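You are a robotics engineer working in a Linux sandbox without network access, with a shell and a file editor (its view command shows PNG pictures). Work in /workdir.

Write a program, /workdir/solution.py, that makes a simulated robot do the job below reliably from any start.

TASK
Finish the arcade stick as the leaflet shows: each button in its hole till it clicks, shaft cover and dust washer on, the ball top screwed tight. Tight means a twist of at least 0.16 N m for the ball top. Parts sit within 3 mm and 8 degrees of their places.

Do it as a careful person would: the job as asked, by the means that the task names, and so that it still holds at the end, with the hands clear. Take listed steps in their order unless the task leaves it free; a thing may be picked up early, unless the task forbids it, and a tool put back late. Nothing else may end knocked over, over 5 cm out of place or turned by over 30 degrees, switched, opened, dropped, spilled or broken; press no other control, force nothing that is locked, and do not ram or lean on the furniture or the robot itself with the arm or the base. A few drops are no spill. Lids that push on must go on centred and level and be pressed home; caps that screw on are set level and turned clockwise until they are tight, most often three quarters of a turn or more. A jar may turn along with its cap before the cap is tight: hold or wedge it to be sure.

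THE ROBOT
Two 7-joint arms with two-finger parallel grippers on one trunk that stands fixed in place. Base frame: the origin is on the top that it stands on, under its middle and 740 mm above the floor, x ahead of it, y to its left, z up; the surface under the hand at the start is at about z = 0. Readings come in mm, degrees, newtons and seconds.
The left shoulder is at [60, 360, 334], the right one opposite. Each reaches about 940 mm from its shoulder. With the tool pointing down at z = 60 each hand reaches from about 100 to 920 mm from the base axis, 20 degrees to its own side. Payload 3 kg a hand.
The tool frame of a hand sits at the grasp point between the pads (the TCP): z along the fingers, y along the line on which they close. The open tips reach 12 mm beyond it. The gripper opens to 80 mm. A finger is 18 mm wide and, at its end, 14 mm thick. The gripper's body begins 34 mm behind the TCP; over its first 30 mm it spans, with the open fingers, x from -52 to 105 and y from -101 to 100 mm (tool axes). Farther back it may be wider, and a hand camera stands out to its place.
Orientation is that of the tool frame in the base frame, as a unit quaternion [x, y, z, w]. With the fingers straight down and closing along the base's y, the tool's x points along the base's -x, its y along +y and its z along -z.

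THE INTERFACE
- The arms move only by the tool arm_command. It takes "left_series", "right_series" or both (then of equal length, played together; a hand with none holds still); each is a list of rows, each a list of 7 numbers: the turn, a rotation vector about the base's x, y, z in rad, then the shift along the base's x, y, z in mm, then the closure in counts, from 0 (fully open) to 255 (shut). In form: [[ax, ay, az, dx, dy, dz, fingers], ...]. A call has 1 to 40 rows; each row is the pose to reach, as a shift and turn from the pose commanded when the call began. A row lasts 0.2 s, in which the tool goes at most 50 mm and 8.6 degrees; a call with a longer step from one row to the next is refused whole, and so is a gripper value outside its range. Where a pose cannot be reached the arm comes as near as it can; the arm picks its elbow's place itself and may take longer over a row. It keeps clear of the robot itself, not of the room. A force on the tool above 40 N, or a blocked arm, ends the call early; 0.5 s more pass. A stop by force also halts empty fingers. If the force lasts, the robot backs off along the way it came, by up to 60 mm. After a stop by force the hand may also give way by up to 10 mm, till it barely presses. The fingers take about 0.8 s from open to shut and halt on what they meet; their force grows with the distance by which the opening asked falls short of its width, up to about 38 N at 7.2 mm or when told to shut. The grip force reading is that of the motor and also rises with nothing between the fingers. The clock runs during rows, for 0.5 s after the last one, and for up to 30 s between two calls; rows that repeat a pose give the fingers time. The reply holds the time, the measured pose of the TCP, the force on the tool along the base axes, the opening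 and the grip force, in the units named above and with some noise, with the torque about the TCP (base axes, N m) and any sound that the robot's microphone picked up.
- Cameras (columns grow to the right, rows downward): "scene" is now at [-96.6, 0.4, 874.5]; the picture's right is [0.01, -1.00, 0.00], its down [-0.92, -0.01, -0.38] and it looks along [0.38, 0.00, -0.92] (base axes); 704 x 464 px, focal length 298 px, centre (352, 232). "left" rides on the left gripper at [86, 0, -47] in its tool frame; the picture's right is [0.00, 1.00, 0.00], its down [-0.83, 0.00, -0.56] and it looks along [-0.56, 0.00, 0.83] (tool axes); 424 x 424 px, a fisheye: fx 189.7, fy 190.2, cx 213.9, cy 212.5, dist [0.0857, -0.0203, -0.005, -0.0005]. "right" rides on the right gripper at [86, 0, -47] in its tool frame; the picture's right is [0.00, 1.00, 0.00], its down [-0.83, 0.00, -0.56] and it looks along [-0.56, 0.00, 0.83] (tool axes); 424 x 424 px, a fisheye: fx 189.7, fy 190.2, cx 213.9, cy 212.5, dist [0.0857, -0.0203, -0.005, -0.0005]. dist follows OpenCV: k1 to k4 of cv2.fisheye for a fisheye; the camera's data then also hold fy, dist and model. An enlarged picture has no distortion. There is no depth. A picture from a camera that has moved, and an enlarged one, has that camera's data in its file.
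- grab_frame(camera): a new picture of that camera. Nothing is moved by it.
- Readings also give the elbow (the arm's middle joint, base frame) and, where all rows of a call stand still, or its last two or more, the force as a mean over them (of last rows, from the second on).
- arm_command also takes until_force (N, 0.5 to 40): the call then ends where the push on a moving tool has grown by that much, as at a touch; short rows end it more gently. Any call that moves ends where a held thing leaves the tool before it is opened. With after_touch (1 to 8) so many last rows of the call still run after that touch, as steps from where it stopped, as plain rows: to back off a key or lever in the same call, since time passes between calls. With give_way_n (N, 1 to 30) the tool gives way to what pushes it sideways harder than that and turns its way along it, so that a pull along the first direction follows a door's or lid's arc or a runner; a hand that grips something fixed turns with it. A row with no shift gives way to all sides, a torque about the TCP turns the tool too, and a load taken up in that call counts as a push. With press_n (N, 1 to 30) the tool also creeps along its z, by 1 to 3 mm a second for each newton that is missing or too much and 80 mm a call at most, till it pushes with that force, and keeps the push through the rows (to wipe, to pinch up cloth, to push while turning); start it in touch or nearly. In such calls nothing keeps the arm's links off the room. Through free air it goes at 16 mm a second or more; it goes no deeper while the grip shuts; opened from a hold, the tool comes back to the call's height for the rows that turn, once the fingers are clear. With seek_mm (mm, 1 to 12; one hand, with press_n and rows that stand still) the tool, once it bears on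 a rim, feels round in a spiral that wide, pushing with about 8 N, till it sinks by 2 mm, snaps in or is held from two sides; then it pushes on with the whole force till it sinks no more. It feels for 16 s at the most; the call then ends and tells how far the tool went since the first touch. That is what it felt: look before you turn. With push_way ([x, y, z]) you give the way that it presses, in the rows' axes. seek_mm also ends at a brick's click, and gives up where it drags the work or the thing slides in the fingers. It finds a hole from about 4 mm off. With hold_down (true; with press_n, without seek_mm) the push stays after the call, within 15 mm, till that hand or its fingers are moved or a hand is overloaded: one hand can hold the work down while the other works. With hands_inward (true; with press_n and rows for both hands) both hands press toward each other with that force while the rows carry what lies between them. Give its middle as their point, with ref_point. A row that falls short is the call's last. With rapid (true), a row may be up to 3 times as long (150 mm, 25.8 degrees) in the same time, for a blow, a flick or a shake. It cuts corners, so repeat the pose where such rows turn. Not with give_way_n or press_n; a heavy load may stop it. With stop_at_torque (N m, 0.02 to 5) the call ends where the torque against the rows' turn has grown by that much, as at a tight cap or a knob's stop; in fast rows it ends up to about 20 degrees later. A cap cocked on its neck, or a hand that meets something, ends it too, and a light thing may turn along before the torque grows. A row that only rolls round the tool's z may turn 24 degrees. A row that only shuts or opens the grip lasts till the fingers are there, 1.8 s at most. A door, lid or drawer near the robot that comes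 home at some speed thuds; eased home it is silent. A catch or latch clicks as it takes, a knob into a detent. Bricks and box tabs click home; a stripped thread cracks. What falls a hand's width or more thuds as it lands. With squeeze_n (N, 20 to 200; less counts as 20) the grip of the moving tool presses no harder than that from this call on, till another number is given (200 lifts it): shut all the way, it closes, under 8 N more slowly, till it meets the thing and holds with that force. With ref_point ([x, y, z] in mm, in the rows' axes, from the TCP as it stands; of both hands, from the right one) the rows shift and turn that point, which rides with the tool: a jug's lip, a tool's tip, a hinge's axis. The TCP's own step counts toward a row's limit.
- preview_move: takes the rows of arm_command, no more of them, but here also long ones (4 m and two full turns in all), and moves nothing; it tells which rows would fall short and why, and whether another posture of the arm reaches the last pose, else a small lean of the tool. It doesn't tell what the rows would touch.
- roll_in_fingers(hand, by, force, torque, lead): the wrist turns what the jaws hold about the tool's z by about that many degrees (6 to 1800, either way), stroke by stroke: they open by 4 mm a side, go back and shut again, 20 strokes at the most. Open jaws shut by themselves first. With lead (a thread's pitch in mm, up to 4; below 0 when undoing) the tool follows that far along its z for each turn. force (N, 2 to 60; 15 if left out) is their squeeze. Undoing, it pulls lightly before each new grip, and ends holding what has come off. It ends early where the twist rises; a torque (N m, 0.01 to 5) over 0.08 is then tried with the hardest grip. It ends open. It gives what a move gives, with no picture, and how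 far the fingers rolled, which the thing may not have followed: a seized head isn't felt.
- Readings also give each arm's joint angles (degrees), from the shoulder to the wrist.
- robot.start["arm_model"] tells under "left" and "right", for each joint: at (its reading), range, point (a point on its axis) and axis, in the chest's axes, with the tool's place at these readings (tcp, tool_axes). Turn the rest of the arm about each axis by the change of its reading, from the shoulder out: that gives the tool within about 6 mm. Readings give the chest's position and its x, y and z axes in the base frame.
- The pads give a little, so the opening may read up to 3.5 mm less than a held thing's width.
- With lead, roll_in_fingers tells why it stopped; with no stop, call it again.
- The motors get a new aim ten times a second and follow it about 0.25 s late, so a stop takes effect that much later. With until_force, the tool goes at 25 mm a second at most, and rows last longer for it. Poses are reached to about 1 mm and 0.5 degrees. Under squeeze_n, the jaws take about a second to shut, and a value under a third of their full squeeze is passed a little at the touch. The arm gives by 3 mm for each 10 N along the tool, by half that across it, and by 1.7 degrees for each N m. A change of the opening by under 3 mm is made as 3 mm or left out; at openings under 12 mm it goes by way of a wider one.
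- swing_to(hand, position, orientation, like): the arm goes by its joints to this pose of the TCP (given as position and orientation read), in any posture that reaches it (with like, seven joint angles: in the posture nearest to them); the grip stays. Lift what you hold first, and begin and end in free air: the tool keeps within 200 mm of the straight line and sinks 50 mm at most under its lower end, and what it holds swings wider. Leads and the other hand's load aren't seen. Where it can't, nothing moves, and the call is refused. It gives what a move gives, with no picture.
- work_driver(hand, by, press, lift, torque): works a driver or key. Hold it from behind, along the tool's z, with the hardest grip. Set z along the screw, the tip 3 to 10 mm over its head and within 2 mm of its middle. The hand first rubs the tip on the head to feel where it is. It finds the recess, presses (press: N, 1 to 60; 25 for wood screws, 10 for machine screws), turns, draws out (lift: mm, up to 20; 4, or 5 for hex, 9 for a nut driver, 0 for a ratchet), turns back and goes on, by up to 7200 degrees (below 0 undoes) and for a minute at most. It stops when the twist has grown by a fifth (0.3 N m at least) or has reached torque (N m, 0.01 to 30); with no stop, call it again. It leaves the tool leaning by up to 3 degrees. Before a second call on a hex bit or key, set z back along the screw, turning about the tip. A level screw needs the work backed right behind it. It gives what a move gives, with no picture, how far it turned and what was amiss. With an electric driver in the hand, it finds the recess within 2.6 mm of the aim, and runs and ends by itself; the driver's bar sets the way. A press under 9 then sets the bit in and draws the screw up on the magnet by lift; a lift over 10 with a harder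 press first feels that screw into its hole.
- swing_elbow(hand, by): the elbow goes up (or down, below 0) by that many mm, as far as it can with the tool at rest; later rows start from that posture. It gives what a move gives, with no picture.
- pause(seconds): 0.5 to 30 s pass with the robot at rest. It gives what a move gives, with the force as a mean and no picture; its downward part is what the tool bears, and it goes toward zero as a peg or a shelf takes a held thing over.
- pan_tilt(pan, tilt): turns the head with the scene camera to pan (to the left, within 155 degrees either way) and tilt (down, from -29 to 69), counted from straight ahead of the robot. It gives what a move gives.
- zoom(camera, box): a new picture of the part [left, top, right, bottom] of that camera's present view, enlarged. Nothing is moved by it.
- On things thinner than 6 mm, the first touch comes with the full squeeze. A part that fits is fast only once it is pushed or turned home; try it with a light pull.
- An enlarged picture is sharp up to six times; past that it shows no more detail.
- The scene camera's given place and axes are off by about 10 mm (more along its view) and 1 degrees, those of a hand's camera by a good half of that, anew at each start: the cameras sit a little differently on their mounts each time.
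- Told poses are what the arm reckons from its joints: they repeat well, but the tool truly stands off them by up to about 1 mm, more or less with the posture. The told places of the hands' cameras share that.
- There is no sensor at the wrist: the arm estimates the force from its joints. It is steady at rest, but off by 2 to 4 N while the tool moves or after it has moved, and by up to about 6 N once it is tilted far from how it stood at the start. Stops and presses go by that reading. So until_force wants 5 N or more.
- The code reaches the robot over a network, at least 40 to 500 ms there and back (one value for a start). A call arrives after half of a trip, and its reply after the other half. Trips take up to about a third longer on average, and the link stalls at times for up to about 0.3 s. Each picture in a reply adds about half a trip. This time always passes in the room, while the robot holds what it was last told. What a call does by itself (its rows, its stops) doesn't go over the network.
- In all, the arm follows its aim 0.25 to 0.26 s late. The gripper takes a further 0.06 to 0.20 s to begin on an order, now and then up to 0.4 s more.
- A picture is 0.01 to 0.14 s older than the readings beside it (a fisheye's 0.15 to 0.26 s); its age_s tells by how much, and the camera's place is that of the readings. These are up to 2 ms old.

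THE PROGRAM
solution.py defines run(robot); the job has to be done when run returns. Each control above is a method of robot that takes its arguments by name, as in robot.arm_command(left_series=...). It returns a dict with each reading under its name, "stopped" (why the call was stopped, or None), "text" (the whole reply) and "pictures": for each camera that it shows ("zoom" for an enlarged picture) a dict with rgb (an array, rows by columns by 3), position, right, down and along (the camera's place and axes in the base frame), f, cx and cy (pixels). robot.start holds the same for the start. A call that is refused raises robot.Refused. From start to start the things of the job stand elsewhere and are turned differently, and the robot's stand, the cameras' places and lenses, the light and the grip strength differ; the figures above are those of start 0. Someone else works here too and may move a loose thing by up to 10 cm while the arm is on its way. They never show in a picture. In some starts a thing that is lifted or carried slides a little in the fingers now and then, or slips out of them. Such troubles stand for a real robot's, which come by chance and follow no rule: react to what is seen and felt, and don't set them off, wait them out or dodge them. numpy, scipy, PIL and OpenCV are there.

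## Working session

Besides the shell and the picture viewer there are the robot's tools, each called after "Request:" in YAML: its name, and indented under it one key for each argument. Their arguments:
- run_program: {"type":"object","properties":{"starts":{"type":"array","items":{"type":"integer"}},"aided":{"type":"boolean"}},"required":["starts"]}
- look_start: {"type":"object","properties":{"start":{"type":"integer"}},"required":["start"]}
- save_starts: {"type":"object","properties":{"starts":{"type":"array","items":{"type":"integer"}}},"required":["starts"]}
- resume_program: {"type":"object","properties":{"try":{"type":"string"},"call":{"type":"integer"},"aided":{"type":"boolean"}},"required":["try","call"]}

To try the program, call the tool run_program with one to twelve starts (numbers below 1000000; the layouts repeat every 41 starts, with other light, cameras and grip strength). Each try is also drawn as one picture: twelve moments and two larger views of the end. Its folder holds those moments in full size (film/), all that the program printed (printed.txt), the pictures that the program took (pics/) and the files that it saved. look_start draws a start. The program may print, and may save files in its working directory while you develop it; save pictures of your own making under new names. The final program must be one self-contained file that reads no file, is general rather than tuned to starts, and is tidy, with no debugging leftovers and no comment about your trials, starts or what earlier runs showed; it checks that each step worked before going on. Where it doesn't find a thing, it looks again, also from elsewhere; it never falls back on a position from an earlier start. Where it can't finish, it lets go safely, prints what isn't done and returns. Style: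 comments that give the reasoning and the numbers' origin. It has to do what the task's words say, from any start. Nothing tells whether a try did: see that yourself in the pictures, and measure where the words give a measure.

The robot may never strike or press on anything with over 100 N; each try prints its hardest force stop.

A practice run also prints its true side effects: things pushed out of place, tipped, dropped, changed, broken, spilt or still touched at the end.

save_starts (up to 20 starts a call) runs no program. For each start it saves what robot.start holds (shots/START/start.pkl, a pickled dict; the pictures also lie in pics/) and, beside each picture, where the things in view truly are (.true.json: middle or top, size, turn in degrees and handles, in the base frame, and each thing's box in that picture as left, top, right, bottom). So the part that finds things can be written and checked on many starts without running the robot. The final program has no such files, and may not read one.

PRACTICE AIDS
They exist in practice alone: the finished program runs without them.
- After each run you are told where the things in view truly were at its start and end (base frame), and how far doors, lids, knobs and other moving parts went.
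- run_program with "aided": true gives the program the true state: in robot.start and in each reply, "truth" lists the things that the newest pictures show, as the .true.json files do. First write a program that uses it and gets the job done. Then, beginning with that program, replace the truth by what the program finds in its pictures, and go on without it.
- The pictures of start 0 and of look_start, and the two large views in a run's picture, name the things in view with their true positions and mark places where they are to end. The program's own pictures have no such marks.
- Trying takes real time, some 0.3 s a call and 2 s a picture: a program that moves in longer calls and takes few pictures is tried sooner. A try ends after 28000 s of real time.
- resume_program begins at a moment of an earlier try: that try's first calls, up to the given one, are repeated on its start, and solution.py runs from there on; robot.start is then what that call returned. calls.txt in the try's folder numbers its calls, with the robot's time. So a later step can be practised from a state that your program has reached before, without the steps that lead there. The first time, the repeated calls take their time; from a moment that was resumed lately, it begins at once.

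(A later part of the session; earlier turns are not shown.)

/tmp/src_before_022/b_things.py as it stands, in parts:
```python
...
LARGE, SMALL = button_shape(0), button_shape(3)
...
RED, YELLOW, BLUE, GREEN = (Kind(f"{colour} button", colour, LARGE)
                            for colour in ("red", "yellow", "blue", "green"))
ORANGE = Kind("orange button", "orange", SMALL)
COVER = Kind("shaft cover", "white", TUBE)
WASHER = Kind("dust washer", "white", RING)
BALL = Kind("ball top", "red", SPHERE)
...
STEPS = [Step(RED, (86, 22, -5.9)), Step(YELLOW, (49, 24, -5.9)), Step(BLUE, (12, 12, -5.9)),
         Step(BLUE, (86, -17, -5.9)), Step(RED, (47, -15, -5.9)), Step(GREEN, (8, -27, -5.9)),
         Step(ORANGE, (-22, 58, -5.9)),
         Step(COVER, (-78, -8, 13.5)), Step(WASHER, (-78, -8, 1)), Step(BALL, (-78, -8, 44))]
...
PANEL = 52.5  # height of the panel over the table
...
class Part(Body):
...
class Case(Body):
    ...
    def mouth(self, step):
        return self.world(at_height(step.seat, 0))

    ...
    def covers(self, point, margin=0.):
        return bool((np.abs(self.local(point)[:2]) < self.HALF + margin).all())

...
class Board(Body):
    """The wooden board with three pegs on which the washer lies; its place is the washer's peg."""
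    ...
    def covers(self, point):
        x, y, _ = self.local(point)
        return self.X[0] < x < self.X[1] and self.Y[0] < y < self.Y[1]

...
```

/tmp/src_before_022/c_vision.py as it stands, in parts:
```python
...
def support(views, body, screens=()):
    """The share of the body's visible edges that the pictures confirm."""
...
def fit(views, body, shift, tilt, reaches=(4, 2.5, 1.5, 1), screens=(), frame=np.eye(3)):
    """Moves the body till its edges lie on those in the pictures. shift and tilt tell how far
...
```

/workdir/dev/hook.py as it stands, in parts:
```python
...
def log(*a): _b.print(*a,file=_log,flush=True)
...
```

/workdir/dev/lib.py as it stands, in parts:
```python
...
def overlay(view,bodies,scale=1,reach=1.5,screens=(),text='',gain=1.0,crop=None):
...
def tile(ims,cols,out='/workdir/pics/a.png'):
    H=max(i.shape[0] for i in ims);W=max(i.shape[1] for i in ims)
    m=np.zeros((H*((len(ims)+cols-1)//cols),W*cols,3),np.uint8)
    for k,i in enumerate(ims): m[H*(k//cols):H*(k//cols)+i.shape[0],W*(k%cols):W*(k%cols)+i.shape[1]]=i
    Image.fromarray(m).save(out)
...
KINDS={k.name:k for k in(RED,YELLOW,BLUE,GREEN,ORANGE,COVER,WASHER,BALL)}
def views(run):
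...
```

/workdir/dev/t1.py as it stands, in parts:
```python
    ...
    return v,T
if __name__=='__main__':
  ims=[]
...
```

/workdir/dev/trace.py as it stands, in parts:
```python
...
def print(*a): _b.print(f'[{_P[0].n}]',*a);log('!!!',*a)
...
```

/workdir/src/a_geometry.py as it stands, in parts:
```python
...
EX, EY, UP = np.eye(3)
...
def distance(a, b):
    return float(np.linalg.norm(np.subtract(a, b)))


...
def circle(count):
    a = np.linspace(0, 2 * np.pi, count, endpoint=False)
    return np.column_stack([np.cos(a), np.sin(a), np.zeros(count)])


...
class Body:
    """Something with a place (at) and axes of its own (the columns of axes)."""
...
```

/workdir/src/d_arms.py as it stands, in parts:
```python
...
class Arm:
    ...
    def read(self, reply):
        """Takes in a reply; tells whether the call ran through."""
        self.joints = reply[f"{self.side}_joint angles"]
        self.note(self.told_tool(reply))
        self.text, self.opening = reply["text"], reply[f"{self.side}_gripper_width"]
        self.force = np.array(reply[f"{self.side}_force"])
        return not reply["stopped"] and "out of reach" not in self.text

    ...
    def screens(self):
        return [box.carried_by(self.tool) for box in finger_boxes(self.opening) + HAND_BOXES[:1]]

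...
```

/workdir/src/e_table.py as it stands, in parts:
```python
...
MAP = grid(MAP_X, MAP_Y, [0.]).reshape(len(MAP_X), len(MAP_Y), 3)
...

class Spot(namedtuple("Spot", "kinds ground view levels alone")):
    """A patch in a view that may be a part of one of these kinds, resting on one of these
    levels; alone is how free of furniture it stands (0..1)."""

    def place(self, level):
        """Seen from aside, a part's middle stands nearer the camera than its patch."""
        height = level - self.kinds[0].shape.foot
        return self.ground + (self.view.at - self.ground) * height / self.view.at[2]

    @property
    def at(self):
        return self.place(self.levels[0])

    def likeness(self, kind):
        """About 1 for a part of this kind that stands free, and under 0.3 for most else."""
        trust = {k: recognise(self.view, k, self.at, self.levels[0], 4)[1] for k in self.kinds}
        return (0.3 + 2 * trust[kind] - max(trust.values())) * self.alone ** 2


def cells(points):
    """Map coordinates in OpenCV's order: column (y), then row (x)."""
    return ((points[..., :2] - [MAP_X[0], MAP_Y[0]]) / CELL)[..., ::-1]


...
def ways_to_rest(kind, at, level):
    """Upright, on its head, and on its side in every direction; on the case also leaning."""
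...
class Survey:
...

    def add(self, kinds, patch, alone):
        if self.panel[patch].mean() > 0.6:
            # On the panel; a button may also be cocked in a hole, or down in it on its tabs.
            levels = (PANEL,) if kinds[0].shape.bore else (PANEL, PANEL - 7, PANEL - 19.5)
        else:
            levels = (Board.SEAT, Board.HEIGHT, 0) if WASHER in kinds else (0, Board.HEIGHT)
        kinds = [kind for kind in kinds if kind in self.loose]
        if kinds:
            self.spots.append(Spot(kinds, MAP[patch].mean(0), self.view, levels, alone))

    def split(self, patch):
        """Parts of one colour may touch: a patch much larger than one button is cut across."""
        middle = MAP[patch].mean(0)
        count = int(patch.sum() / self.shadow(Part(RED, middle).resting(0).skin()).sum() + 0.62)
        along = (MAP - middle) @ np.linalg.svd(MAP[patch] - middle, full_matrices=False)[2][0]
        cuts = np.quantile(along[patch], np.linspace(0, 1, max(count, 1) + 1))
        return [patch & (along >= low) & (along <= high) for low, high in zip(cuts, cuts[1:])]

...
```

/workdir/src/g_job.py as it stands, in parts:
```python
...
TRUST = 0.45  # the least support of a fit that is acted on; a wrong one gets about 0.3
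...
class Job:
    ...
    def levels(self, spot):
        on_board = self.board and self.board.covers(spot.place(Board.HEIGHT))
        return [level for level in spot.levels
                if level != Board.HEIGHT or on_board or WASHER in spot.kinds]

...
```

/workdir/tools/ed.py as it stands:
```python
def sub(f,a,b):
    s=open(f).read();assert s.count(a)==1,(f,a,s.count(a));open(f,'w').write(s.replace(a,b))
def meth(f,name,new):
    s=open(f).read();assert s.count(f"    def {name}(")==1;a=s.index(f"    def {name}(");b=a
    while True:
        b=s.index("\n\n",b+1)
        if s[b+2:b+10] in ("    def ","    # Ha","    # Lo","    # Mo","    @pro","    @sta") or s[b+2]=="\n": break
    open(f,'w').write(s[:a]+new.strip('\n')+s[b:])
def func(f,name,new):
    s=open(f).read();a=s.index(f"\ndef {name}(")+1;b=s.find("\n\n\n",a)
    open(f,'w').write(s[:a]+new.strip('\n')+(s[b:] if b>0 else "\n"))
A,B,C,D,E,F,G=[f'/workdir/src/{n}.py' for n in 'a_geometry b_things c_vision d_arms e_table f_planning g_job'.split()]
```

```bash
cd /workdir; for r in 022_start17 023_start41 023_start42 023_start52 023_start58; do echo == $r; awk '/^  \[[0-9]+\]/{n=substr($1,2)+0} /^EXAMINE|^DROPPED|slipped/{print n, $0}' runs/$r/log.txt | grep -v "true tilt 0 | found .* tilt [01]\.. off" | sed 's/\[(.*//; s/  */ /g' | cut -c1-190; done; python3 - <<'E'
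exec(open('/workdir/dev/lib.py').read())
v=views('023_start41')[61]
print([o for o in v['truth'] if 'red' in o['name']])
E
```

```text
== 022_start17
220 EXAMINE green button spot off [ -2.42 -64.57 0.5 ] true tilt 0 | found green button [ 424.55 -155.59 14.64] tilt 180.0 off [ 7.55 -65.59 0.64] true tilt 0 
275 EXAMINE green button spot off [-7.84 0.58 7. ] true tilt 21 | found green button [250.54 -30.21 52.42] tilt 85.3 off [ 4.54 -6.21 -7.58] true tilt 21 
284 EXAMINE green button spot off [-7.7 0.55 7. ] true tilt 21 | found green button [253.35 -25.52 52.45] tilt 85.1 off [ 7.35 -1.52 -7.55] true tilt 21 
319 EXAMINE green button spot off [-7.7 0.55 7. ] true tilt 21 | found green button [239.71 -23.95 52.42] tilt 84.2 off [-6.29 0.05 -7.58] true tilt 21 
356 EXAMINE green button spot off [-7.69 0.44 7. ] true tilt 21 | found green button [239.7 -23.75 52.43] tilt 84.3 off [-6.3 0.25 -7.57] true tilt 21 
392 EXAMINE green button spot off [ 1.79 -0.67 7. ] true tilt 21 | found green button [237.72 -25.39 52.34] tilt 85.0 off [-8.28 -1.39 -7.66] true tilt 21 
429 EXAMINE green button spot off [-7.7 0.55 7. ] true tilt 21 | found green button [239.89 -23.96 52.43] tilt 84.4 off [-6.11 0.04 -7.57] true tilt 21 
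== 023_start41
52 DROPPED hole [ 339.67 -101.67 52.5 ] 14 
61 EXAMINE red button spot off [-4.47 0.33 7. ] true tilt 35 | found orange button [ 358.69 -102.41 45.9 ] tilt 84.2 off [ 274.69 -193.41 31.9 ] true tilt 0 
78 EXAMINE red button spot off [-173.86 199.38 -45.5 ] true tilt 35 | found ball top [170.38 97.7 15.28] tilt 0.0 off [ 0.38 -0.3 -0.72] true tilt 0 
87 EXAMINE red button spot off [-4.31 0.2 7. ] true tilt 35 | found orange button [ 358.62 -102.06 45.9 ] tilt 84.1 off [ 274.62 -193.06 31.9 ] true tilt 0 
91 EXAMINE red button spot off [-4.31 0.2 7. ] true tilt 35 | found red button [ 344.07 -102.27 63.78] tilt 23.2 off [-0.93 -0.27 3.78] true tilt 35 
95 EXAMINE red button spot off [-4.31 0.2 7. ] true tilt 35 | found red button [ 349.57 -104.67 48.55] tilt 90.6 off [ 4.57 -2.67 -11.45] true tilt 35 
99 EXAMINE red button spot off [-4.31 0.2 7. ] true tilt 35 | found red button [ 344.61 -102.14 63.63] tilt 24.7 off [-0.39 -0.14 3.63] true tilt 35 
103 EXAMINE red button spot off [-4.31 0.2 7. ] true tilt 35 | found red button [ 349.32 -104.73 48.64] tilt 89.8 off [ 4.32 -2.73 -11.36] true tilt 35 
112 EXAMINE red button spot off [-173.86 199.38 -45.5 ] true tilt 35 | found ball top [170.46 97.91 15.3 ] tilt 0.0 off [ 0.46 -0.09 -0.7 ] true tilt 0 
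133 EXAMINE red button spot off [12.48 3.22 7. ] true tilt 35 | found orange button [ 331.64 -108.04 45.97] tilt 87.9 off [ 247.64 -199.04 31.97] true tilt 0 
145 EXAMINE red button spot off [12.07 3.35 7. ] true tilt 35 | found orange button [ 329.67 -109.19 46.31] tilt 86.9 off [ 245.67 -200.19 32.31] true tilt 0 
165 EXAMINE red button spot off [ 9.6 -11.55 7. ] true tilt 35 | found red button [ 349.52 -105.66 63.67] tilt 22.2 off [ 4.52 -3.66 3.67] true tilt 35 
241 DROPPED table [ 364. -276. 0.] 102 
287 DROPPED panel [308.27 -46.11 52.5 ] 54 
296 EXAMINE blue button spot off [-3.66 2.74 1. ] true tilt 0 | found blue button [328.77 -44.48 49.09] tilt 83.1 off [ 16.77 0.52 -16.91] true tilt 0 
342 DROPPED table [ 330. -238. 0.] 81 
351 EXAMINE blue button spot off [ 0.3 -0.08 -1.5 ] true tilt 84 | found blue button [ 333.58 -240.25 15.73] tilt 85.1 off [ 0.58 -0.25 -0.27] true tilt 84 
355 EXAMINE blue button spot off [ 0.3 -0.08 -1.5 ] true tilt 84 | found blue button [ 332.56 -239.61 15.87] tilt 84.1 off [-0.44 0.39 -0.13] true tilt 84 
463 EXAMINE red button spot off [ 5.92 11.13 -3.5 ] true tilt 84 | found red button [ 347.43 -659.3 15.72] tilt 87.7 off [ 2.43 0.7 -2.28] true tilt 84 
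467 EXAMINE red button spot off [ 5.92 11.13 -3.5 ] true tilt 84 | found orange button [ 347.76 -655.42 12.92] tilt 85.3 off [ 263.76 -746.42 -1.08] true tilt 0 
554 EXAMINE red button spot off [ 4.24 10.58 -3.5 ] true tilt 84 | found red button [ 346.99 -659.35 15.8 ] tilt 86.9 off [ 1.99 0.65 -2.2 ] true tilt 84 
558 EXAMINE red button spot off [ 4.24 10.58 -3.5 ] true tilt 84 | found orange button [ 346.72 -658.47 12.94] tilt 85.0 off [ 262.72 -749.47 -1.06] true tilt 0 
== 023_start42
51 DROPPED tip [ 400. -366. 0.] 68 
95 !!! Setback: the part slipped from the fingers
143 DROPPED panel [ 229.12 -109.88 52.5 ] 29 
152 EXAMINE blue button spot off [0.18 0.18 1. ] true tilt 180 | found blue button [ 193.49 -144.5 66.17] tilt 178.2 off [0.49 0.5 0.17] true tilt 180 
156 EXAMINE blue button spot off [0.18 0.18 1. ] true tilt 180 | found blue button [ 192.28 -144.55 66.44] tilt 177.8 off [-0.72 0.45 0.44] true tilt 180 
177 EXAMINE blue button spot off [-0.02 -2.02 -1.5 ] true tilt 84 | found blue button [ 405.67 -373.88 15.55] tilt 84.3 off [ 0.67 -0.88 -0.45] true tilt 84 
181 EXAMINE blue button spot off [-0.02 -2.02 -1.5 ] true tilt 84 | found blue button [ 405. -374.15 15.58] tilt 84.2 off [-0. -1.15 -0.42] true tilt 84 
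242 DROPPED panel [233.12 34.34 52.5 ] 54 
306 DROPPED panel [ 206.22 -140.9 52.5 ] 49 
315 EXAMINE red button spot off [-6.63 6.6 1. ] true tilt 180 | found red button [ 150.42 -121.98 66.27] tilt 177.7 off [0.42 0.02 0.27] true tilt 180 
319 EXAMINE red button spot off [-6.63 6.6 1. ] true tilt 180 | found red button [ 150.62 -122.23 66.77] tilt 179.8 off [ 0.62 -0.23 0.77] true tilt 180 
339 EXAMINE red button spot off [ 0.35 -0.75 -1.5 ] true tilt 84 | found red button [ 380.47 -276.61 15.56] tilt 84.1 off [ 0.47 -0.61 -0.44] true tilt 84 
343 EXAMINE red button spot off [ 0.35 -0.75 -1.5 ] true tilt 84 | found red button [ 380.28 -275.89 15.58] tilt 83.5 off [ 0.28 0.11 -0.42] true tilt 84 
411 DROPPED hole [226.91 -57.43 52.5 ] 14 
422 EXAMINE green button spot off [-2.37 -0.23 7. ] true tilt 25 | found green button [239.96 -57.65 48.95] tilt 88.3 off [ 9.96 -2.65 -11.05] true tilt 25 
426 EXAMINE green button spot off [-2.37 -0.23 7. ] true tilt 25 | found green button [231.39 -52.65 63.69] tilt 22.3 off [1.39 2.35 3.69] true tilt 25 
430 EXAMINE green button spot off [-2.37 -0.23 7. ] true tilt 25 | found green button [228.56 -54.68 62.82] tilt 18.2 off [-1.44 0.32 2.82] true tilt 25 
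434 EXAMINE green button spot off [-2.37 -0.23 7. ] true tilt 25 | found green button [226.3 -52.92 63.77] tilt 20.8 off [-3.7 2.08 3.77] true tilt 25 
438 EXAMINE green button spot off [-2.37 -0.23 7. ] true tilt 25 | found green button [232.39 -69.86 49.12] tilt 83.9 off [ 2.39 -14.86 -10.88] true tilt 25 
448 EXAMINE green button spot off [-2.29 -0.15 7. ] true tilt 25 | found green button [239.71 -57.58 48.83] tilt 88.8 off [ 9.71 -2.58 -11.17] true tilt 25 
452 EXAMINE green button spot off [-2.29 -0.15 7. ] true tilt 25 | found green button [231.18 -52.48 63.49] tilt 21.2 off [1.18 2.52 3.49] true tilt 25 
456 EXAMINE green button spot off [-2.29 -0.15 7. ] true tilt 25 | found green button [228.22 -54.4 62.97] tilt 18.1 off [-1.78 0.6 2.97] true tilt 25 
460 EXAMINE green button spot off [-2.29 -0.15 7. ] true tilt 25 | found green button [225.97 -53.22 63.57] tilt 20.0 off [-4.03 1.78 3.57] true tilt 25 
464 EXAMINE green button spot off [-2.29 -0.15 7. ] true tilt 25 | found green button [232.89 -69.86 49.16] tilt 83.6 off [ 2.89 -14.86 -10.84] true tilt 25 
477 EXAMINE green button spot off [21.04 1.62 7. ] true tilt 25 | found green button [234.48 -54.03 64.29] tilt 23.6 off [4.48 0.97 4.29] true tilt 25 
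481 EXAMINE green button spot off [21.04 1.62 7. ] true tilt 25 | found green button [238.52 -54.49 63.83] tilt 23.7 off [8.52 0.51 3.83] true tilt 25 
498 EXAMINE green button spot off [20.91 3.17 7. ] true tilt 34 | found green button [235.96 -53.28 64.2 ] tilt 24.0 off [5.96 1.72 4.2 ] true tilt 34 
502 EXAMINE green button spot off [20.91 3.17 7. ] true tilt 34 | found green button [210.31 -52.89 49.18] tilt 85.1 off [-19.69 2.11 -10.82] true tilt 34 
538 EXAMINE green button spot off [-3.36 -0.27 7. ] true tilt 34 | found green button [233.51 -53.27 63.84] tilt 21.8 off [3.51 1.73 3.84] true tilt 34 
542 EXAMINE green button spot off [-3.36 -0.27 7. ] true tilt 34 | found green button [238.7 -54.7 63.96] tilt 25.9 off [8.7 0.3 3.96] true tilt 34 
547 !!! Setback: the part slipped from the fingers
583 EXAMINE green button spot off [23.52 3.12 4. ] true tilt 77 | found green button [237.09 -55.78 71.34] tilt 26.8 off [10.09 0.22 8.34] true tilt 77 
587 EXAMINE green button spot off [23.52 3.12 4. ] true tilt 77 | found green button [227.95 -56.61 61.29] tilt 88.9 off [ 0.95 -0.61 -1.71] true tilt 77 
623 EXAMINE green button spot off [-1.65 -1.3 4. ] true tilt 77 | found green button [230.83 -56.63 63.93] tilt 23.3 off [ 3.83 -0.63 0.93] true tilt 77 
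627 EXAMINE green button spot off [-1.65 -1.3 4. ] true tilt 77 | found green button [225.58 -58.51 61.44] tilt 84.6 off [-1.42 -2.51 -1.56] true tilt 77 
663 EXAMINE green button spot off [10.16 1.08 4. ] true tilt 77 | found green button [226.9 -55.45 62.43] tilt 76.7 off [-0.1 0.55 -0.57] true tilt 77 
670 EXAMINE green button spot off [10.16 1.08 4. ] true tilt 77 | found green button [228.23 -56.12 62.24] tilt 76.6 off [ 1.23 -0.12 -0.76] true tilt 77 
730 DROPPED tip [382. -40. 0.] 92 
739 EXAMINE orange button spot off [-1.71 -1.19 2.5 ] true tilt 84 | found orange button [ 363.34 -121.29 12.53] tilt 85.4 off [ 0.34 -0.29 -0.47] true tilt 84 
746 !!! Setback: the part slipped from the fingers
755 EXAMINE orange button spot off [-174.96 895.38 2.5 ] true tilt 84 | found orange button [463.12 536.42 12.89] tilt 84.9 off [-175.88 899.42 -0.11] true tilt 84 
764 EXAMINE orange button spot off [-174.37 895.58 2.5 ] true tilt 84 | found orange button [462.58 536.2 12.88] tilt 84.9 off [-176.42 899.2 -0.12] true tilt 84 
773 EXAMINE orange button spot off [-445.18 484.04 2.5 ] true tilt 84 | found ball top [193.29 122.23 15.26] tilt 0.0 off [ 0.29 0.23 -0.74] true tilt 0 
808 EXAMINE orange button spot off [-174.37 895.58 2.5 ] true tilt 84 | found orange button [463.01 533.95 12.84] tilt 84.8 off [-175.99 896.95 -0.16] true tilt 84 
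845 EXAMINE orange button spot off [-447.36 482.52 2.5 ] true tilt 84 | found ball top [193.2 122.14 15.31] tilt 0.0 off [ 0.2 0.14 -0.69] true tilt 0 
882 EXAMINE orange button spot off [-447.41 482.45 2.5 ] true tilt 84 | found ball top [193.31 122.13 15.26] tilt 0.0 off [ 0.31 0.13 -0.74] true tilt 0 
917 EXAMINE orange button spot off [-175.04 895.51 2.5 ] true tilt 84 | found orange button [462.02 542.64 12.86] tilt 85.0 off [-176.98 905.64 -0.14] true tilt 84 
954 EXAMINE orange button spot off [-449.96 485.04 2.5 ] true tilt 84 | found ball top [193.42 122.41 15.38] tilt 0.0 off [ 0.42 0.41 -0.62] true tilt 0 
989 EXAMINE orange button spot off [-174.23 895.51 2.5 ] true tilt 84 | found orange button [462.86 534.88 12.88] tilt 84.9 off [-176.14 897.88 -0.12] true tilt 84 
1027 EXAMINE orange button spot off [-450.18 484.82 2.5 ] true tilt 84 | found ball top [193.26 122.62 15.38] tilt 0.0 off [ 0.26 0.62 -0.62] true tilt 0 
1062 EXAMINE orange button spot off [-174.34 895.52 2.5 ] true tilt 84 | found orange button [461.29 536.28 12.86] tilt 84.9 off [-177.71 899.28 -0.14] true tilt 84 
== 023_start52
51 DROPPED tip [ 442. -306. 0.] 81 
97 DROPPED tip [ 442. -306. 0.] 95 
107 EXAMINE yellow button spot off [1.33 1.78 0.5 ] true tilt 180 | found yellow button [ 425.64 -367.27 14.43] tilt 178.4 off [ 0.64 -0.27 0.43] true tilt 180 
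111 EXAMINE yellow button spot off [1.33 1.78 0.5 ] true tilt 180 | found yellow button [ 425.51 -367.18 14.56] tilt 179.9 off [ 0.51 -0.18 0.56] true tilt 180 
131 EXAMINE yellow button spot off [ 0.83 3.52 -1.5 ] true tilt 84 | found yellow button [ 520.48 -400.58 15.78] tilt 83.8 off [ 0.48 0.42 -0.22] true tilt 84 
135 EXAMINE yellow button spot off [ 0.83 3.52 -1.5 ] true tilt 84 | found yellow button [ 520.12 -400.73 15.66] tilt 85.0 off [ 0.12 0.27 -0.34] true tilt 84 
142 !!! Setback: the part slipped from the fingers
208 DROPPED hole [280.69 30.43 52.5 ] 14 
245 EXAMINE blue button spot off [-7.58 -0.61 7. ] true tilt 34 | found blue button [293.95 35.25 49.03] tilt 87.9 off [ 6.95 -1.75 -10.97] true tilt 34 
249 EXAMINE blue button spot off [-7.58 -0.61 7. ] true tilt 34 | found blue button [304.78 40.41 49.86] tilt 83.1 off [ 17.78 3.41 -10.14] true tilt 34 
258 EXAMINE blue button spot off [-7.68 -0.6 7. ] true tilt 34 | found blue button [294.02 35.31 49.05] tilt 87.9 off [ 7.02 -1.69 -10.95] true tilt 34 
262 EXAMINE blue button spot off [-7.68 -0.6 7. ] true tilt 34 | found blue button [298.03 39.29 48.93] tilt 85.8 off [ 11.03 2.29 -11.07] true tilt 34 
266 EXAMINE blue button spot off [-7.68 -0.6 7. ] true tilt 34 | found blue button [286.3 35.58 63.92] tilt 23.5 off [-0.7 -1.42 3.92] true tilt 34 
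270 EXAMINE blue button spot off [-7.68 -0.6 7. ] true tilt 34 | found blue button [293.25 32.64 49.02] tilt 83.3 off [ 6.25 -4.36 -10.98] true tilt 34 
274 EXAMINE blue button spot off [-7.68 -0.6 7. ] true tilt 34 | found blue button [308.19 34.93 49.54] tilt 83.8 off [-15.81 4.93 2.54] true tilt 0 
299 EXAMINE blue button spot off [ 5.34 -8.77 7. ] true tilt 34 | found blue button [287.69 36.62 61.21] tilt 86.0 off [ 0.69 -0.38 1.21] true tilt 34 
325 EXAMINE blue button spot off [ 5.26 -8.82 7. ] true tilt 34 | found blue button [287.59 36.32 61.25] tilt 86.8 off [ 0.59 -0.68 1.25] true tilt 34 
361 EXAMINE blue button spot off [-7.69 -0.66 7. ] true tilt 34 | found blue button [289.17 35.93 63.93] tilt 27.7 off [ 2.17 -1.07 3.93] true tilt 34 
365 EXAMINE blue button spot off [-7.69 -0.66 7. ] true tilt 34 | found blue button [283.64 35.9 60.99] tilt 75.4 off [-3.36 -1.1 0.99] true tilt 34 
369 EXAMINE blue button spot off [-7.69 -0.66 7. ] true tilt 34 | found blue button [283.3 40.96 64.27] tilt 24.2 off [-3.7 3.96 4.27] true tilt 34 
373 EXAMINE blue button spot off [-7.69 -0.66 7. ] true tilt 34 | found blue button [299.55 32.37 49.08] tilt 86.4 off [ 12.55 -4.63 -10.92] true tilt 34 
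377 EXAMINE blue button spot off [-7.69 -0.66 7. ] true tilt 34 | found blue button [286.33 35.36 63.48] tilt 21.6 off [-0.67 -1.64 3.48] true tilt 34 
413 EXAMINE blue button spot off [ 5.1 -8.68 7. ] true tilt 34 | found blue button [287.39 36.51 61.25] tilt 86.7 off [ 0.39 -0.49 1.25] true tilt 34 
451 EXAMINE blue button spot off [ 5.1 -8.79 7. ] true tilt 34 | found blue button [287.71 36.37 61.15] tilt 88.6 off [ 0.71 -0.63 1.15] true tilt 34 
488 EXAMINE blue button spot off [-7.69 -0.66 7. ] true tilt 34 | found blue button [289.34 35.95 63.89] tilt 28.0 off [ 2.34 -1.05 3.89] true tilt 34 
492 EXAMINE blue button spot off [-7.69 -0.66 7. ] true tilt 34 | found blue button [283.74 36.1 61.23] tilt 75.6 off [-3.26 -0.9 1.23] true tilt 34 
496 EXAMINE blue button spot off [-7.69 -0.66 7. ] true tilt 34 | found blue button [292.15 29.05 49.28] tilt 84.5 off [ 5.15 -7.95 -10.72] true tilt 34 
500 EXAMINE blue button spot off [-7.69 -0.66 7. ] true tilt 34 | found blue button [279.64 37.94 68.17] tilt 88.4 off [-7.36 0.94 8.17] true tilt 34 
510 EXAMINE blue button spot off [-7.69 -0.66 7. ] true tilt 34 | found blue button [298.71 28.97 49.12] tilt 85.6 off [ 11.71 -8.03 -10.88] true tilt 34 
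546 EXAMINE blue button spot off [ 4.57 -9.11 7. ] true tilt 34 | found blue button [280.26 39.91 49.05] tilt 85.4 off [ -6.74 2.91 -10.95] true tilt 34 
550 EXAMINE blue button spot off [ 4.57 -9.11 7. ] true tilt 34 | found blue button [285.79 35.56 63.47] tilt 22.1 off [-1.21 -1.44 3.47] true tilt 34 
554 EXAMINE blue button spot off [ 4.57 -9.11 7. ] true tilt 34 | found blue button [293.22 33.05 49.02] tilt 85.0 off [ 6.22 -3.95 -10.98] true tilt 34 
590 EXAMINE blue button spot off [-7.59 -0.68 7. ] true tilt 34 | found blue button [289.63 36.03 63.94] tilt 28.1 off [ 2.63 -0.97 3.94] true tilt 34 
594 EXAMINE blue button spot off [-7.59 -0.68 7. ] true tilt 34 | found blue button [284.04 36.05 61.31] tilt 74.9 off [-2.96 -0.95 1.31] true tilt 34 
598 EXAMINE blue button spot off [-7.59 -0.68 7. ] true tilt 34 | found blue button [283.28 38.27 64.53] tilt 27.9 off [-3.72 1.27 4.53] true tilt 34 
602 EXAMINE blue button spot off [-7.59 -0.68 7. ] true tilt 34 | found blue button [285.17 43.55 64.07] tilt 24.6 off [-1.83 6.55 4.07] true tilt 34 
670 DROPPED panel [296.95 -2.23 52.5 ] 51 
679 EXAMINE red button spot off [ 0.2 0.17 -1.5 ] true tilt 84 | found red button [ 315.61 -111.91 15.89] tilt 84.6 off [-0.39 1.09 -0.11] true tilt 84 
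698 EXAMINE red button spot off [ 1. 2. -1.5] true tilt 84 | found red button [ 451.47 -317.51 15.53] tilt 84.3 off [ 0.47 0.49 -0.47] true tilt 84 
702 EXAMINE red button spot off [ 1. 2. -1.5] true tilt 84 | found red button [ 450.6 -317.5 15.49] tilt 84.5 off [-0.4 0.5 -0.51] true tilt 84 
760 DROPPED panel [324.81 59.65 52.5 ] 29 
769 EXAMINE green button spot off [ 1.51 -0.96 1. ] true tilt 180 | found green button [325.82 111.1 66.38] tilt 176.8 off [-0.18 0.1 0.38] true tilt 180 
773 EXAMINE green button spot off [ 1.51 -0.96 1. ] true tilt 180 | found green button [325.61 111.02 66.9 ] tilt 179.9 off [-0.39 0.02 0.9 ] true tilt 180 
792 EXAMINE green button spot off [ 2.78 -0.65 -1.5 ] true tilt 84 | found green button [ 348.78 -238.84 15.71] tilt 83.8 off [-0.22 0.16 -0.29] true tilt 84 
796 EXAMINE green button spot off [ 2.78 -0.65 -1.5 ] true tilt 84 | found green button [ 349.15 -239.36 15.67] tilt 83.9 off [ 0.15 -0.36 -0.33] true tilt 84 
859 DROPPED table [ 250. -182. 0.] 103 
869 EXAMINE orange button spot off [318.46 939.29 2.5 ] true tilt 84 | found orange button [465.82 646.08 12.92] tilt 85.1 off [324.82 948.08 -0.08] true tilt 84 
980 EXAMINE orange button spot off [318.26 939.21 2.5 ] true tilt 84 | found orange button [465.35 646.52 12.95] tilt 84.5 off [324.35 948.52 -0.05] true tilt 84 
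989 EXAMINE orange button spot off [302.71 408.63 2.5 ] true tilt 84 | found ball top [443.85 105.17 15.25] tilt 0.0 off [-0.15 0.17 -0.75] true tilt 0 
1025 EXAMINE orange button spot off [318.18 939.46 2.5 ] true tilt 84 | found orange button [463.48 646.27 12.87] tilt 84.8 off [322.48 948.27 -0.13] true tilt 84 
1139 EXAMINE orange button spot off [301.87 406.04 2.5 ] true tilt 84 | found ball top [443.7 105.16 15.27] tilt 0.0 off [-0.3 0.16 -0.73] true tilt 0 
1263 EXAMINE orange button spot off [301.78 407.52 2.5 ] true tilt 84 | found ball top [443.97 105.28 15.29] tilt 0.0 off [-0.03 0.28 -0.71] true tilt 0 
1298 EXAMINE orange button spot off [318.54 939.12 2.5 ] true tilt 84 | found orange button [463.62 646.67 12.86] tilt 84.8 off [322.62 948.67 -0.14] true tilt 84 
1424 EXAMINE orange button spot off [318.26 939.21 2.5 ] true tilt 84 | found orange button [463.53 646.31 12.86] tilt 85.0 off [322.53 948.31 -0.14] true tilt 84 
1459 EXAMINE orange button spot off [301.65 407.98 2.5 ] true tilt 84 | found ball top [444. 105.34 15.32] tilt 0.0 off [ 0. 0.34 -0.68] true tilt 0 
== 023_start58
51 DROPPED hole [293.06 -67.88 52.5 ] 14 
62 EXAMINE red button spot off [-3.21 -0.11 7. ] true tilt 33 | found orange button [310.84 -61.92 45.99] tilt 84.9 off [160.84 147.08 31.99] true tilt 0 
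66 EXAMINE red button spot off [-3.21 -0.11 7. ] true tilt 33 | found red button [295.38 -61.91 63.84] tilt 22.8 off [ 0.38 -0.91 3.84] true tilt 33 
70 EXAMINE red button spot off [-3.21 -0.11 7. ] true tilt 33 | found red button [297.14 -56.01 48.56] tilt 90.2 off [ 2.14 4.99 -11.44] true tilt 33 
74 EXAMINE red button spot off [-3.21 -0.11 7. ] true tilt 33 | found orange button [298.87 -56.66 50.63] tilt 21.4 off [148.87 152.34 36.63] true tilt 0 
78 EXAMINE red button spot off [-3.21 -0.11 7. ] true tilt 33 | found red button [299.91 -54.19 48.97] tilt 85.5 off [ 4.91 6.81 -11.03] true tilt 33 
97 EXAMINE red button spot off [118.64 86.97 -45.5 ] true tilt 33 | found ball top [414.34 25.65 15.2 ] tilt 0.0 off [ 0.34 -0.35 -0.8 ] true tilt 0 
106 EXAMINE red button spot off [-3.2 -0.1 7. ] true tilt 33 | found orange button [311.15 -61.65 46.01] tilt 84.6 off [161.15 147.35 32.01] true tilt 0 
110 EXAMINE red button spot off [-3.2 -0.1 7. ] true tilt 33 | found red button [295.45 -62.05 63.81] tilt 22.6 off [ 0.45 -1.05 3.81] true tilt 33 
114 EXAMINE red button spot off [-3.2 -0.1 7. ] true tilt 33 | found red button [297.06 -56.18 48.52] tilt 90.8 off [ 2.06 4.82 -11.48] true tilt 33 
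118 EXAMINE red button spot off [-3.2 -0.1 7. ] true tilt 33 | found orange button [298.85 -56.87 50.5 ] tilt 21.5 off [148.85 152.13 36.5 ] true tilt 0 
122 EXAMINE red button spot off [-3.2 -0.1 7. ] true tilt 33 | found red button [300.33 -54.4 48.87] tilt 85.9 off [ 5.33 6.6 -11.13] true tilt 33 
141 EXAMINE red button spot off [118.45 86.61 -45.5 ] true tilt 33 | found ball top [413.94 25.81 15.23] tilt 0.0 off [-0.06 -0.19 -0.77] true tilt 0 
153 EXAMINE red button spot off [14.15 0.94 7. ] true tilt 33 | found red button [283.81 -62.09 49.02] tilt 85.2 off [-11.19 -1.09 -10.98] true tilt 33 
165 EXAMINE red button spot off [14.5 1.5 7. ] true tilt 33 | found red button [283.78 -62.06 49.03] tilt 85.0 off [-11.22 -1.06 -10.97] true tilt 33 
185 EXAMINE red button spot off [ 9.98 -13.86 7. ] true tilt 33 | found orange button [284.9 -48.34 45.94] tilt 87.0 off [134.9 160.66 31.94] true tilt 0 
189 EXAMINE red button spot off [ 9.98 -13.86 7. ] true tilt 33 | found red button [296.59 -59.68 64.11] tilt 21.8 off [1.59 1.32 4.11] true tilt 33 
193 EXAMINE red button spot off [ 9.98 -13.86 7. ] true tilt 33 | found orange button [296.8 -49.59 46.07] tilt 90.0 off [146.8 159.41 32.07] true tilt 0 
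197 EXAMINE red button spot off [ 9.98 -13.86 7. ] true tilt 33 | found ball top [295.1 -59.73 61. ] tilt 0.0 off [-118.9 -85.73 45. ] true tilt 0 
201 EXAMINE red button spot off [ 9.98 -13.86 7. ] true tilt 33 | found red button [294.2 -61.29 62.27] tilt 26.0 off [-0.8 -0.29 2.27] true tilt 33 
221 EXAMINE red button spot off [ 9.57 -13.9 7. ] true tilt 33 | found orange button [284.72 -48.43 45.91] tilt 87.3 off [134.72 160.57 31.91] true tilt 0 
225 EXAMINE red button spot off [ 9.57 -13.9 7. ] true tilt 33 | found red button [296.54 -59.63 64.07] tilt 21.8 off [1.54 1.37 4.07] true tilt 33 
229 EXAMINE red button spot off [ 9.57 -13.9 7. ] true tilt 33 | found orange button [297.89 -49.13 45.95] tilt 89.9 off [147.89 159.87 31.95] true tilt 0 
254 EXAMINE red button spot off [118.13 87.35 -45.5 ] true tilt 33 | found ball top [414.3 25.79 15.22] tilt 0.0 off [ 0.3 -0.21 -0.78] true tilt 0 
290 EXAMINE red button spot off [-3.33 0.02 7. ] true tilt 33 | found red button [298.1 -62.14 64.14] tilt 27.6 off [ 3.1 -1.14 4.14] true tilt 33 
294 EXAMINE red button spot off [-3.33 0.02 7. ] true tilt 33 | found red button [302.06 -56.29 64. ] tilt 22.5 off [7.06 4.71 4. ] true tilt 33 
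298 EXAMINE red button spot off [-3.33 0.02 7. ] true tilt 33 | found ball top [293.6 -62. 61. ] tilt 0.0 off [-120.4 -88. 45. ] true tilt 0 
371 DROPPED hole [280.81 -25.43 52.5 ] 14 
381 EXAMINE yellow button spot off [-1.82 0.42 3. ] true tilt 36 | found yellow button [289.05 -35.98 48.97] tilt 86.1 off [ 7.05 -9.98 -15.03] true tilt 36 
385 EXAMINE yellow button spot off [-1.82 0.42 3. ] true tilt 36 | found yellow button [281.51 -26.3 63.77] tilt 34.8 off [-0.49 -0.3 -0.23] true tilt 36 
389 EXAMINE yellow button spot off [-1.82 0.42 3. ] true tilt 36 | found yellow button [281.52 -26. 64.08] tilt 33.3 off [-0.48 -0. 0.08] true tilt 36 
[{'name': 'large red button', 'centre': [310.0, -309.0, 14.0], 'size': [33.0, 33.0, 29.0], 'yaw': 80.0, 'tilt': 0, 'foot_top_z': [0.0, 29.0]}, {'name': 'large red button', 'centre': [345.0, -102.0, 60.0], 'size': [33.0, 33.0, 29.0], 'yaw': 46.0, 'tilt': 35, 'foot_top_z': [35.0, 85.0]}]
```

```bash
cd /workdir; cat > /tmp/a.py <<'E'
exec(open('/workdir/dev/lib.py').read())
ims=[]
for r,ns in (('023_start41',(91,95,133)),('023_start52',(245,266,299)),('022_start17',(275,319)),('023_start42',(422,498,583,663))):
    V=views(r)
    for n in ns:
        im=np.clip(V[n]['rgb']*1.2,0,255).astype(np.uint8);im=cv2.resize(im,(330,330));cv2.putText(im,f'{r[-7:]} {n}',(3,14),0,.45,(255,255,0));ims.append(im)
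tile(ims,4)
E
python3 /tmp/a.py
```

```text
(no output)
```

View /workdir/pics/a.png

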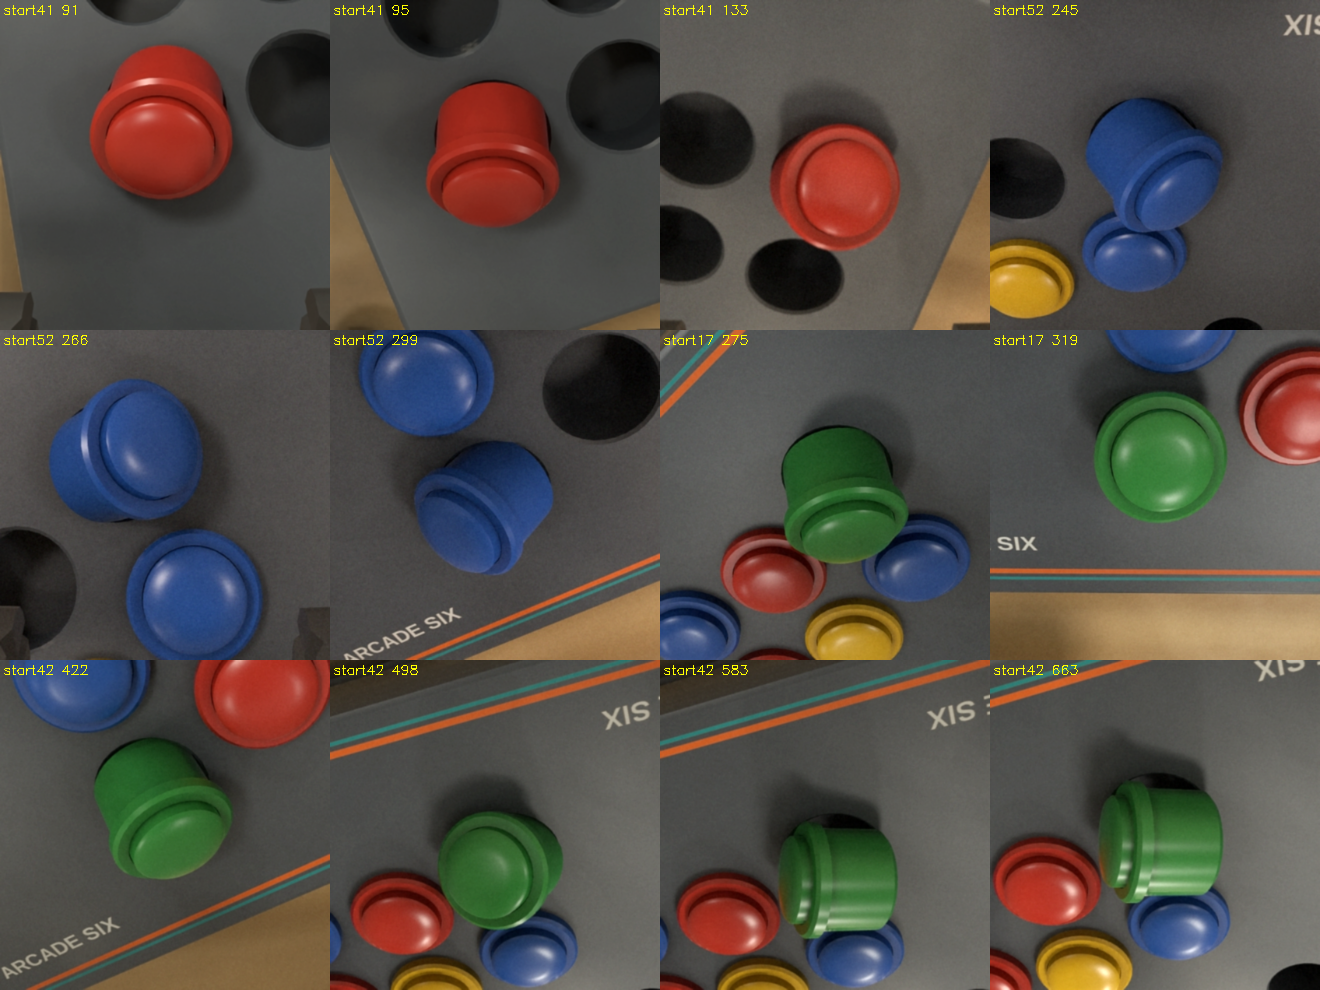

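```bash
cd /workdir; cp -r src /tmp/src_before_024; cat > /tmp/e.py <<'E'
exec(open('/workdir/tools/ed.py').read())
s=open(E).read()
a=s.index('class Spot(');b=s.index('def cells(')
s=s[:a]+'''class Spot(namedtuple("Spot", "kinds ground view levels holes alone")):
    """A patch in a view that may be a part of one of these kinds, resting on one of these levels
    or in one of these holes; alone is how free of furniture it stands (0..1)."""

    def place(self, level):
        """Seen from aside, a part's middle stands nearer the camera than its patch."""
        height = level - self.kinds[0].shape.foot
        return self.ground + (self.view.at - self.ground) * height / self.view.at[2]

    @property
    def at(self):
        return self.place(self.levels[0])

    def guesses(self, kind):
        return [*(part for level in self.levels
                  for part in ways_to_rest(kind, self.place(level), level)),
                *(part for hole in self.holes for part in ways_to_sink(kind, hole))]

    def likeness(self, kind):
        """About 1 for a part of this kind that stands free, and under 0.3 for most else."""
        trust = {k: recognise(self.view, ways_to_rest(k, self.at, self.levels[0]), 4)[1]
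                 for k in self.kinds}
        return (0.3 + 2 * trust[kind] - max(trust.values())) * self.alone ** 2


'''+s[b:]
open(E,'w').write(s)
func(E,'recognise','''
def ways_to_sink(kind, hole):
    """Over an open hole a button is down on its tabs, or lies across it, or is cocked by some
    30 degrees between its rims; the heights follow from the sizes of both."""
    if kind.shape not in (LARGE, SMALL):
        return []
    return [Part(kind, hole - 5 * UP),
            *(Part(kind, hole + 10 * UP, way + 0.2 * UP) for way in circle(12)),
            *(Part(kind, hole + 3 * way + 8 * UP, 0.58 * way + UP) for way in circle(12))]


def recognise(view, guesses, reach):
    """The part that best explains the picture within reach of one of these, and its support."""
    def slid(part):
        swivel = 15 if 10 < part.tilt < 170 else 0.01
        return fit([view], part, (reach, reach, 0.3), (0.01, 0.01, swivel), (reach, reach / 2, 2))

    def settled(part):
        """It may also lean on something or stand on something thin, most of all on the case."""
        leeway = 3 if part.at[2] > Board.SEAT + 10 else 1
        return fit([view], part, (2, 2, leeway), 0.01 if part.kind is BALL else 4 * leeway,
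                   (1 + leeway, 2, 1.5, 1, 1))

    best = sorted(map(slid, guesses), key=lambda part: -support([view], part))[:3]
    return max(((part, support([view], part)) for part in map(settled, best)), key=lambda t: t[1])
''')
meth(E,'add','''
    def add(self, kinds, patch, alone):
        kinds = [kind for kind in kinds if kind in self.loose]
        if kinds:
            spot = Spot(kinds, MAP[patch].mean(0), self.view, [0], [], alone)
            if self.panel[patch].mean() > 0.6:
                holes = [hole for hole in self.holes if distance(hole, spot.place(PANEL)) < 32]
                spot = spot._replace(levels=[PANEL], holes=holes)
            elif WASHER in kinds:
                spot = spot._replace(levels=[Board.SEAT, Board.HEIGHT, 0])
            elif self.board and self.board.covers(spot.place(Board.HEIGHT)):
                spot = spot._replace(levels=[0, Board.HEIGHT])
            self.spots.append(spot)
''')
E
python3 /tmp/e.py; cat > dev/t13.py <<'E'
exec(open('/workdir/dev/lib.py').read())
import re,time
def cases(runs,only=None):
    for r in runs:
        V=views(r);n=0;loc=None;seen=set()
        for l in open(f'/workdir/runs/{r}/log.txt'):
            m=re.match(r'  \[(\d+)\]',l)
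            if m:n=int(m[1])
            if l.startswith('LOCATE'): loc=np.array(re.search(r'\[(.*?)\]',l)[1].split(),float)
            if l.startswith('EXAMINE'):
                kind=KINDS[l[8:l.index(' spot')]];d=V[n]
                T=[(o,k) for o in d['truth'] for k in KINDS.values() if k.name in o['name']]
                o,k=min(T,key=lambda t:distance(t[0]['centre'],loc))
                key=(tuple(np.round(d['at']/4)),tuple(o['centre']),tuple(np.round(loc/3)))
                if key in seen or distance(o['centre'],loc)>40: continue
                seen.add(key)
                if only is None or only(o): yield r,n,d,loc,kind,o,k
def spot_for(d,loc,kind):
    fam=[f for f in ((RED,BALL,ORANGE),(YELLOW,),(GREEN,),(BLUE,),(COVER,),(WASHER,)) if kind in f][0]
    case=d['case'];kinds=[k for k in fam if k in {s.kind for s in STEPS if s not in case.done}]
    eye=Body([-96,0,874]);ground=eye.at+(loc-eye.at)*eye.at[2]/(eye.at[2]-loc[2])
    sp=Spot(kinds,ground,eye,[loc[2]+kinds[0].shape.foot],[],1)
    if loc[2]>50: sp=sp._replace(holes=[h for h in [case.mouth(s) for s in BUTTON_STEPS if s not in case.done] if distance(h,sp.place(PANEL))<32])
    return sp
if __name__=='__main__':
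    ims=[];bad=0;N=0
    for r,n,d,loc,kind,o,k in cases(['022_start17','023_start41','023_start42','023_start52','023_start58'],lambda o:o['centre'][2]>40 or o['centre'][1]<-500):
        sp=spot_for(d,loc,kind);v=d['view'];v.screens.append(d['case']);t=time.time()
        fits=[recognise(v,sp.guesses(kk),7) for kk in sp.kinds]
        p,s=max(fits,key=lambda f:f[1]+.1*(f[0].kind is kind))
        off=p.at-o['centre'];ok=p.kind is k and np.abs(off).max()<2.5 and abs(p.tilt-o['tilt'])<7 and s>TRUST;N+=1;bad+=not ok
        if not ok:
            print(r,n,k.name,o['centre'],o['tilt'],'spot',loc-o['centre'],len(sp.holes),'->',p.kind.name,off,round(p.tilt),[round(float(f[1]),2) for f in fits],round(time.time()-t,1))
            ims.append(overlay(v,[p],text=f'{r[-7:]} {n} {s:.2f}',gain=1.2,crop=260))
    print(bad,'bad of',N)
    if ims: tile(ims[:20],5)
E
time python3 dev/t13.py
```

```text
022_start17 319 green button [246.0, -24.0, 60.0] 21 spot [-7.7   0.55  7.  ] 1 -> green button [-1.91 -0.56  0.4 ] 29 [0.84] 0.8
022_start17 392 green button [246.0, -24.0, 60.0] 21 spot [ 1.79 -0.67  7.  ] 1 -> green button [-1.37 -2.04  1.  ] 34 [0.77] 0.8
023_start41 467 red button [345.0, -660.0, 18.0] 84 spot [ 5.92 11.13 -3.5 ] 0 -> red button [ 2.26  6.22 -2.1 ] 85 [0.39, 0.17, 0.38] 0.7
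023_start41 558 red button [345.0, -660.0, 18.0] 84 spot [ 4.24 10.58 -3.5 ] 0 -> orange button [ 0.55  3.33 -5.11] 85 [0.33, 0.18, 0.48] 0.7
023_start52 249 blue button [287.0, 37.0, 60.0] 34 spot [-7.58 -0.61  7.  ] 1 -> blue button [-2.53 -1.04  0.22] 31 [0.62] 0.8
023_start52 274 blue button [287.0, 37.0, 60.0] 34 spot [-7.68 -0.6   7.  ] 1 -> blue button [-2.55 -0.56  0.27] 30 [0.7] 0.9
6 bad of 93
real	1m44.703s
user	1m44.139s
sys	0m0.528s
```

View /workdir/pics/a.png

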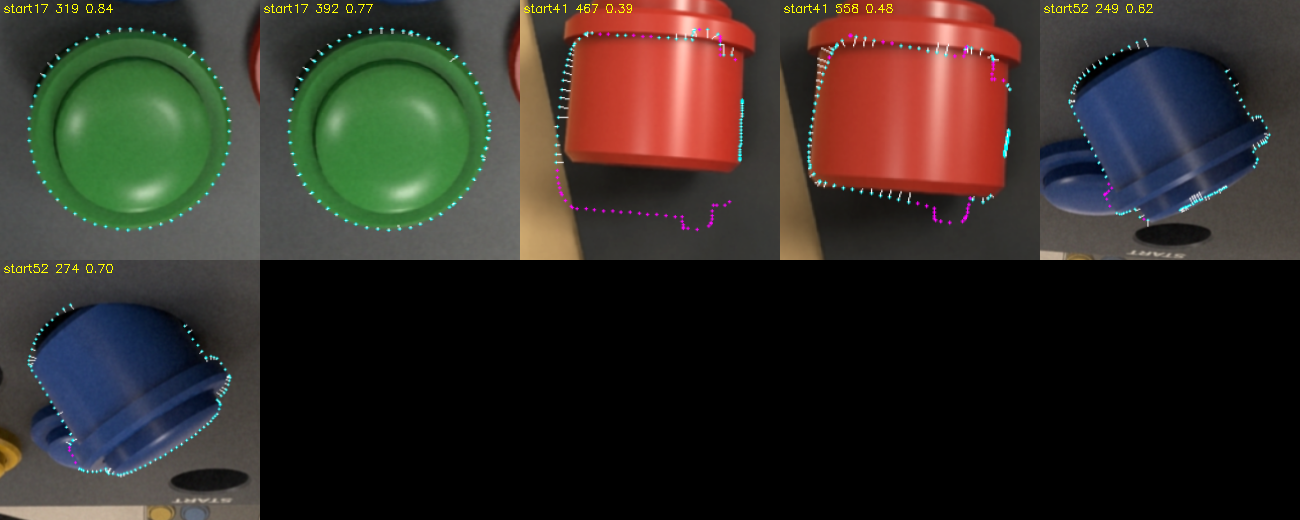

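```bash
cd /workdir; cat > /tmp/t.py <<'E'
exec(open('/workdir/dev/t13.py').read().split("if __name__")[0])
rng=np.random.default_rng(0)
C=list(cases(['022_start17','022_start6','023_start42','023_start52','023_start41'],lambda o:o['centre'][2]<40))
C=[c for c in C if c[5]['tilt']>0][:24]+[c for c in C if c[5]['tilt']==0][::6]
for err in (8,14):
  res={}
  for r,n,d,loc,kind,o,k in C:
    a=rng.uniform(0,6.3);loc=np.array([o['centre'][0]+err*np.cos(a),o['centre'][1]+err*np.sin(a),loc[2]])
    sp=spot_for(d,loc,k);v=d['view']
    for reach in (7,12,18):
        p,s=recognise(v,sp.guesses(k),reach)
        off=p.at-o['centre'];ok=np.abs(off).max()<2.6 and (abs(p.tilt-o['tilt'])<7 or k is BALL)
        res.setdefault(reach,[]).append((ok,s))
  for reach,x in res.items():
    x=np.array(x);print(err,reach,int(x[:,0].sum()),len(x),'good min',x[x[:,0]>0,1].min().round(2),'wrong',np.sort(x[x[:,0]==0,1]).round(2))
E
time python3 /tmp/t.py
```

```text
8 7 35 35 good min 0.65 wrong []
8 12 35 35 good min 0.66 wrong []
8 18 35 35 good min 0.66 wrong []
14 7 6 35 good min 0.27 wrong [0.05 0.05 0.05 0.07 0.08 0.09 0.11 0.12 0.17 0.17 0.17 0.2  0.2  0.22 0.24 0.26 0.26 0.26 0.29 0.29 0.31 0.32 0.32 0.34 0.35 0.35 0.39 0.39 0.48]
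14 12 34 35 good min 0.37 wrong [0.55]
14 18 35 35 good min 0.67 wrong []
real	0m43.752s
user	0m43.270s
sys	0m0.620s
```

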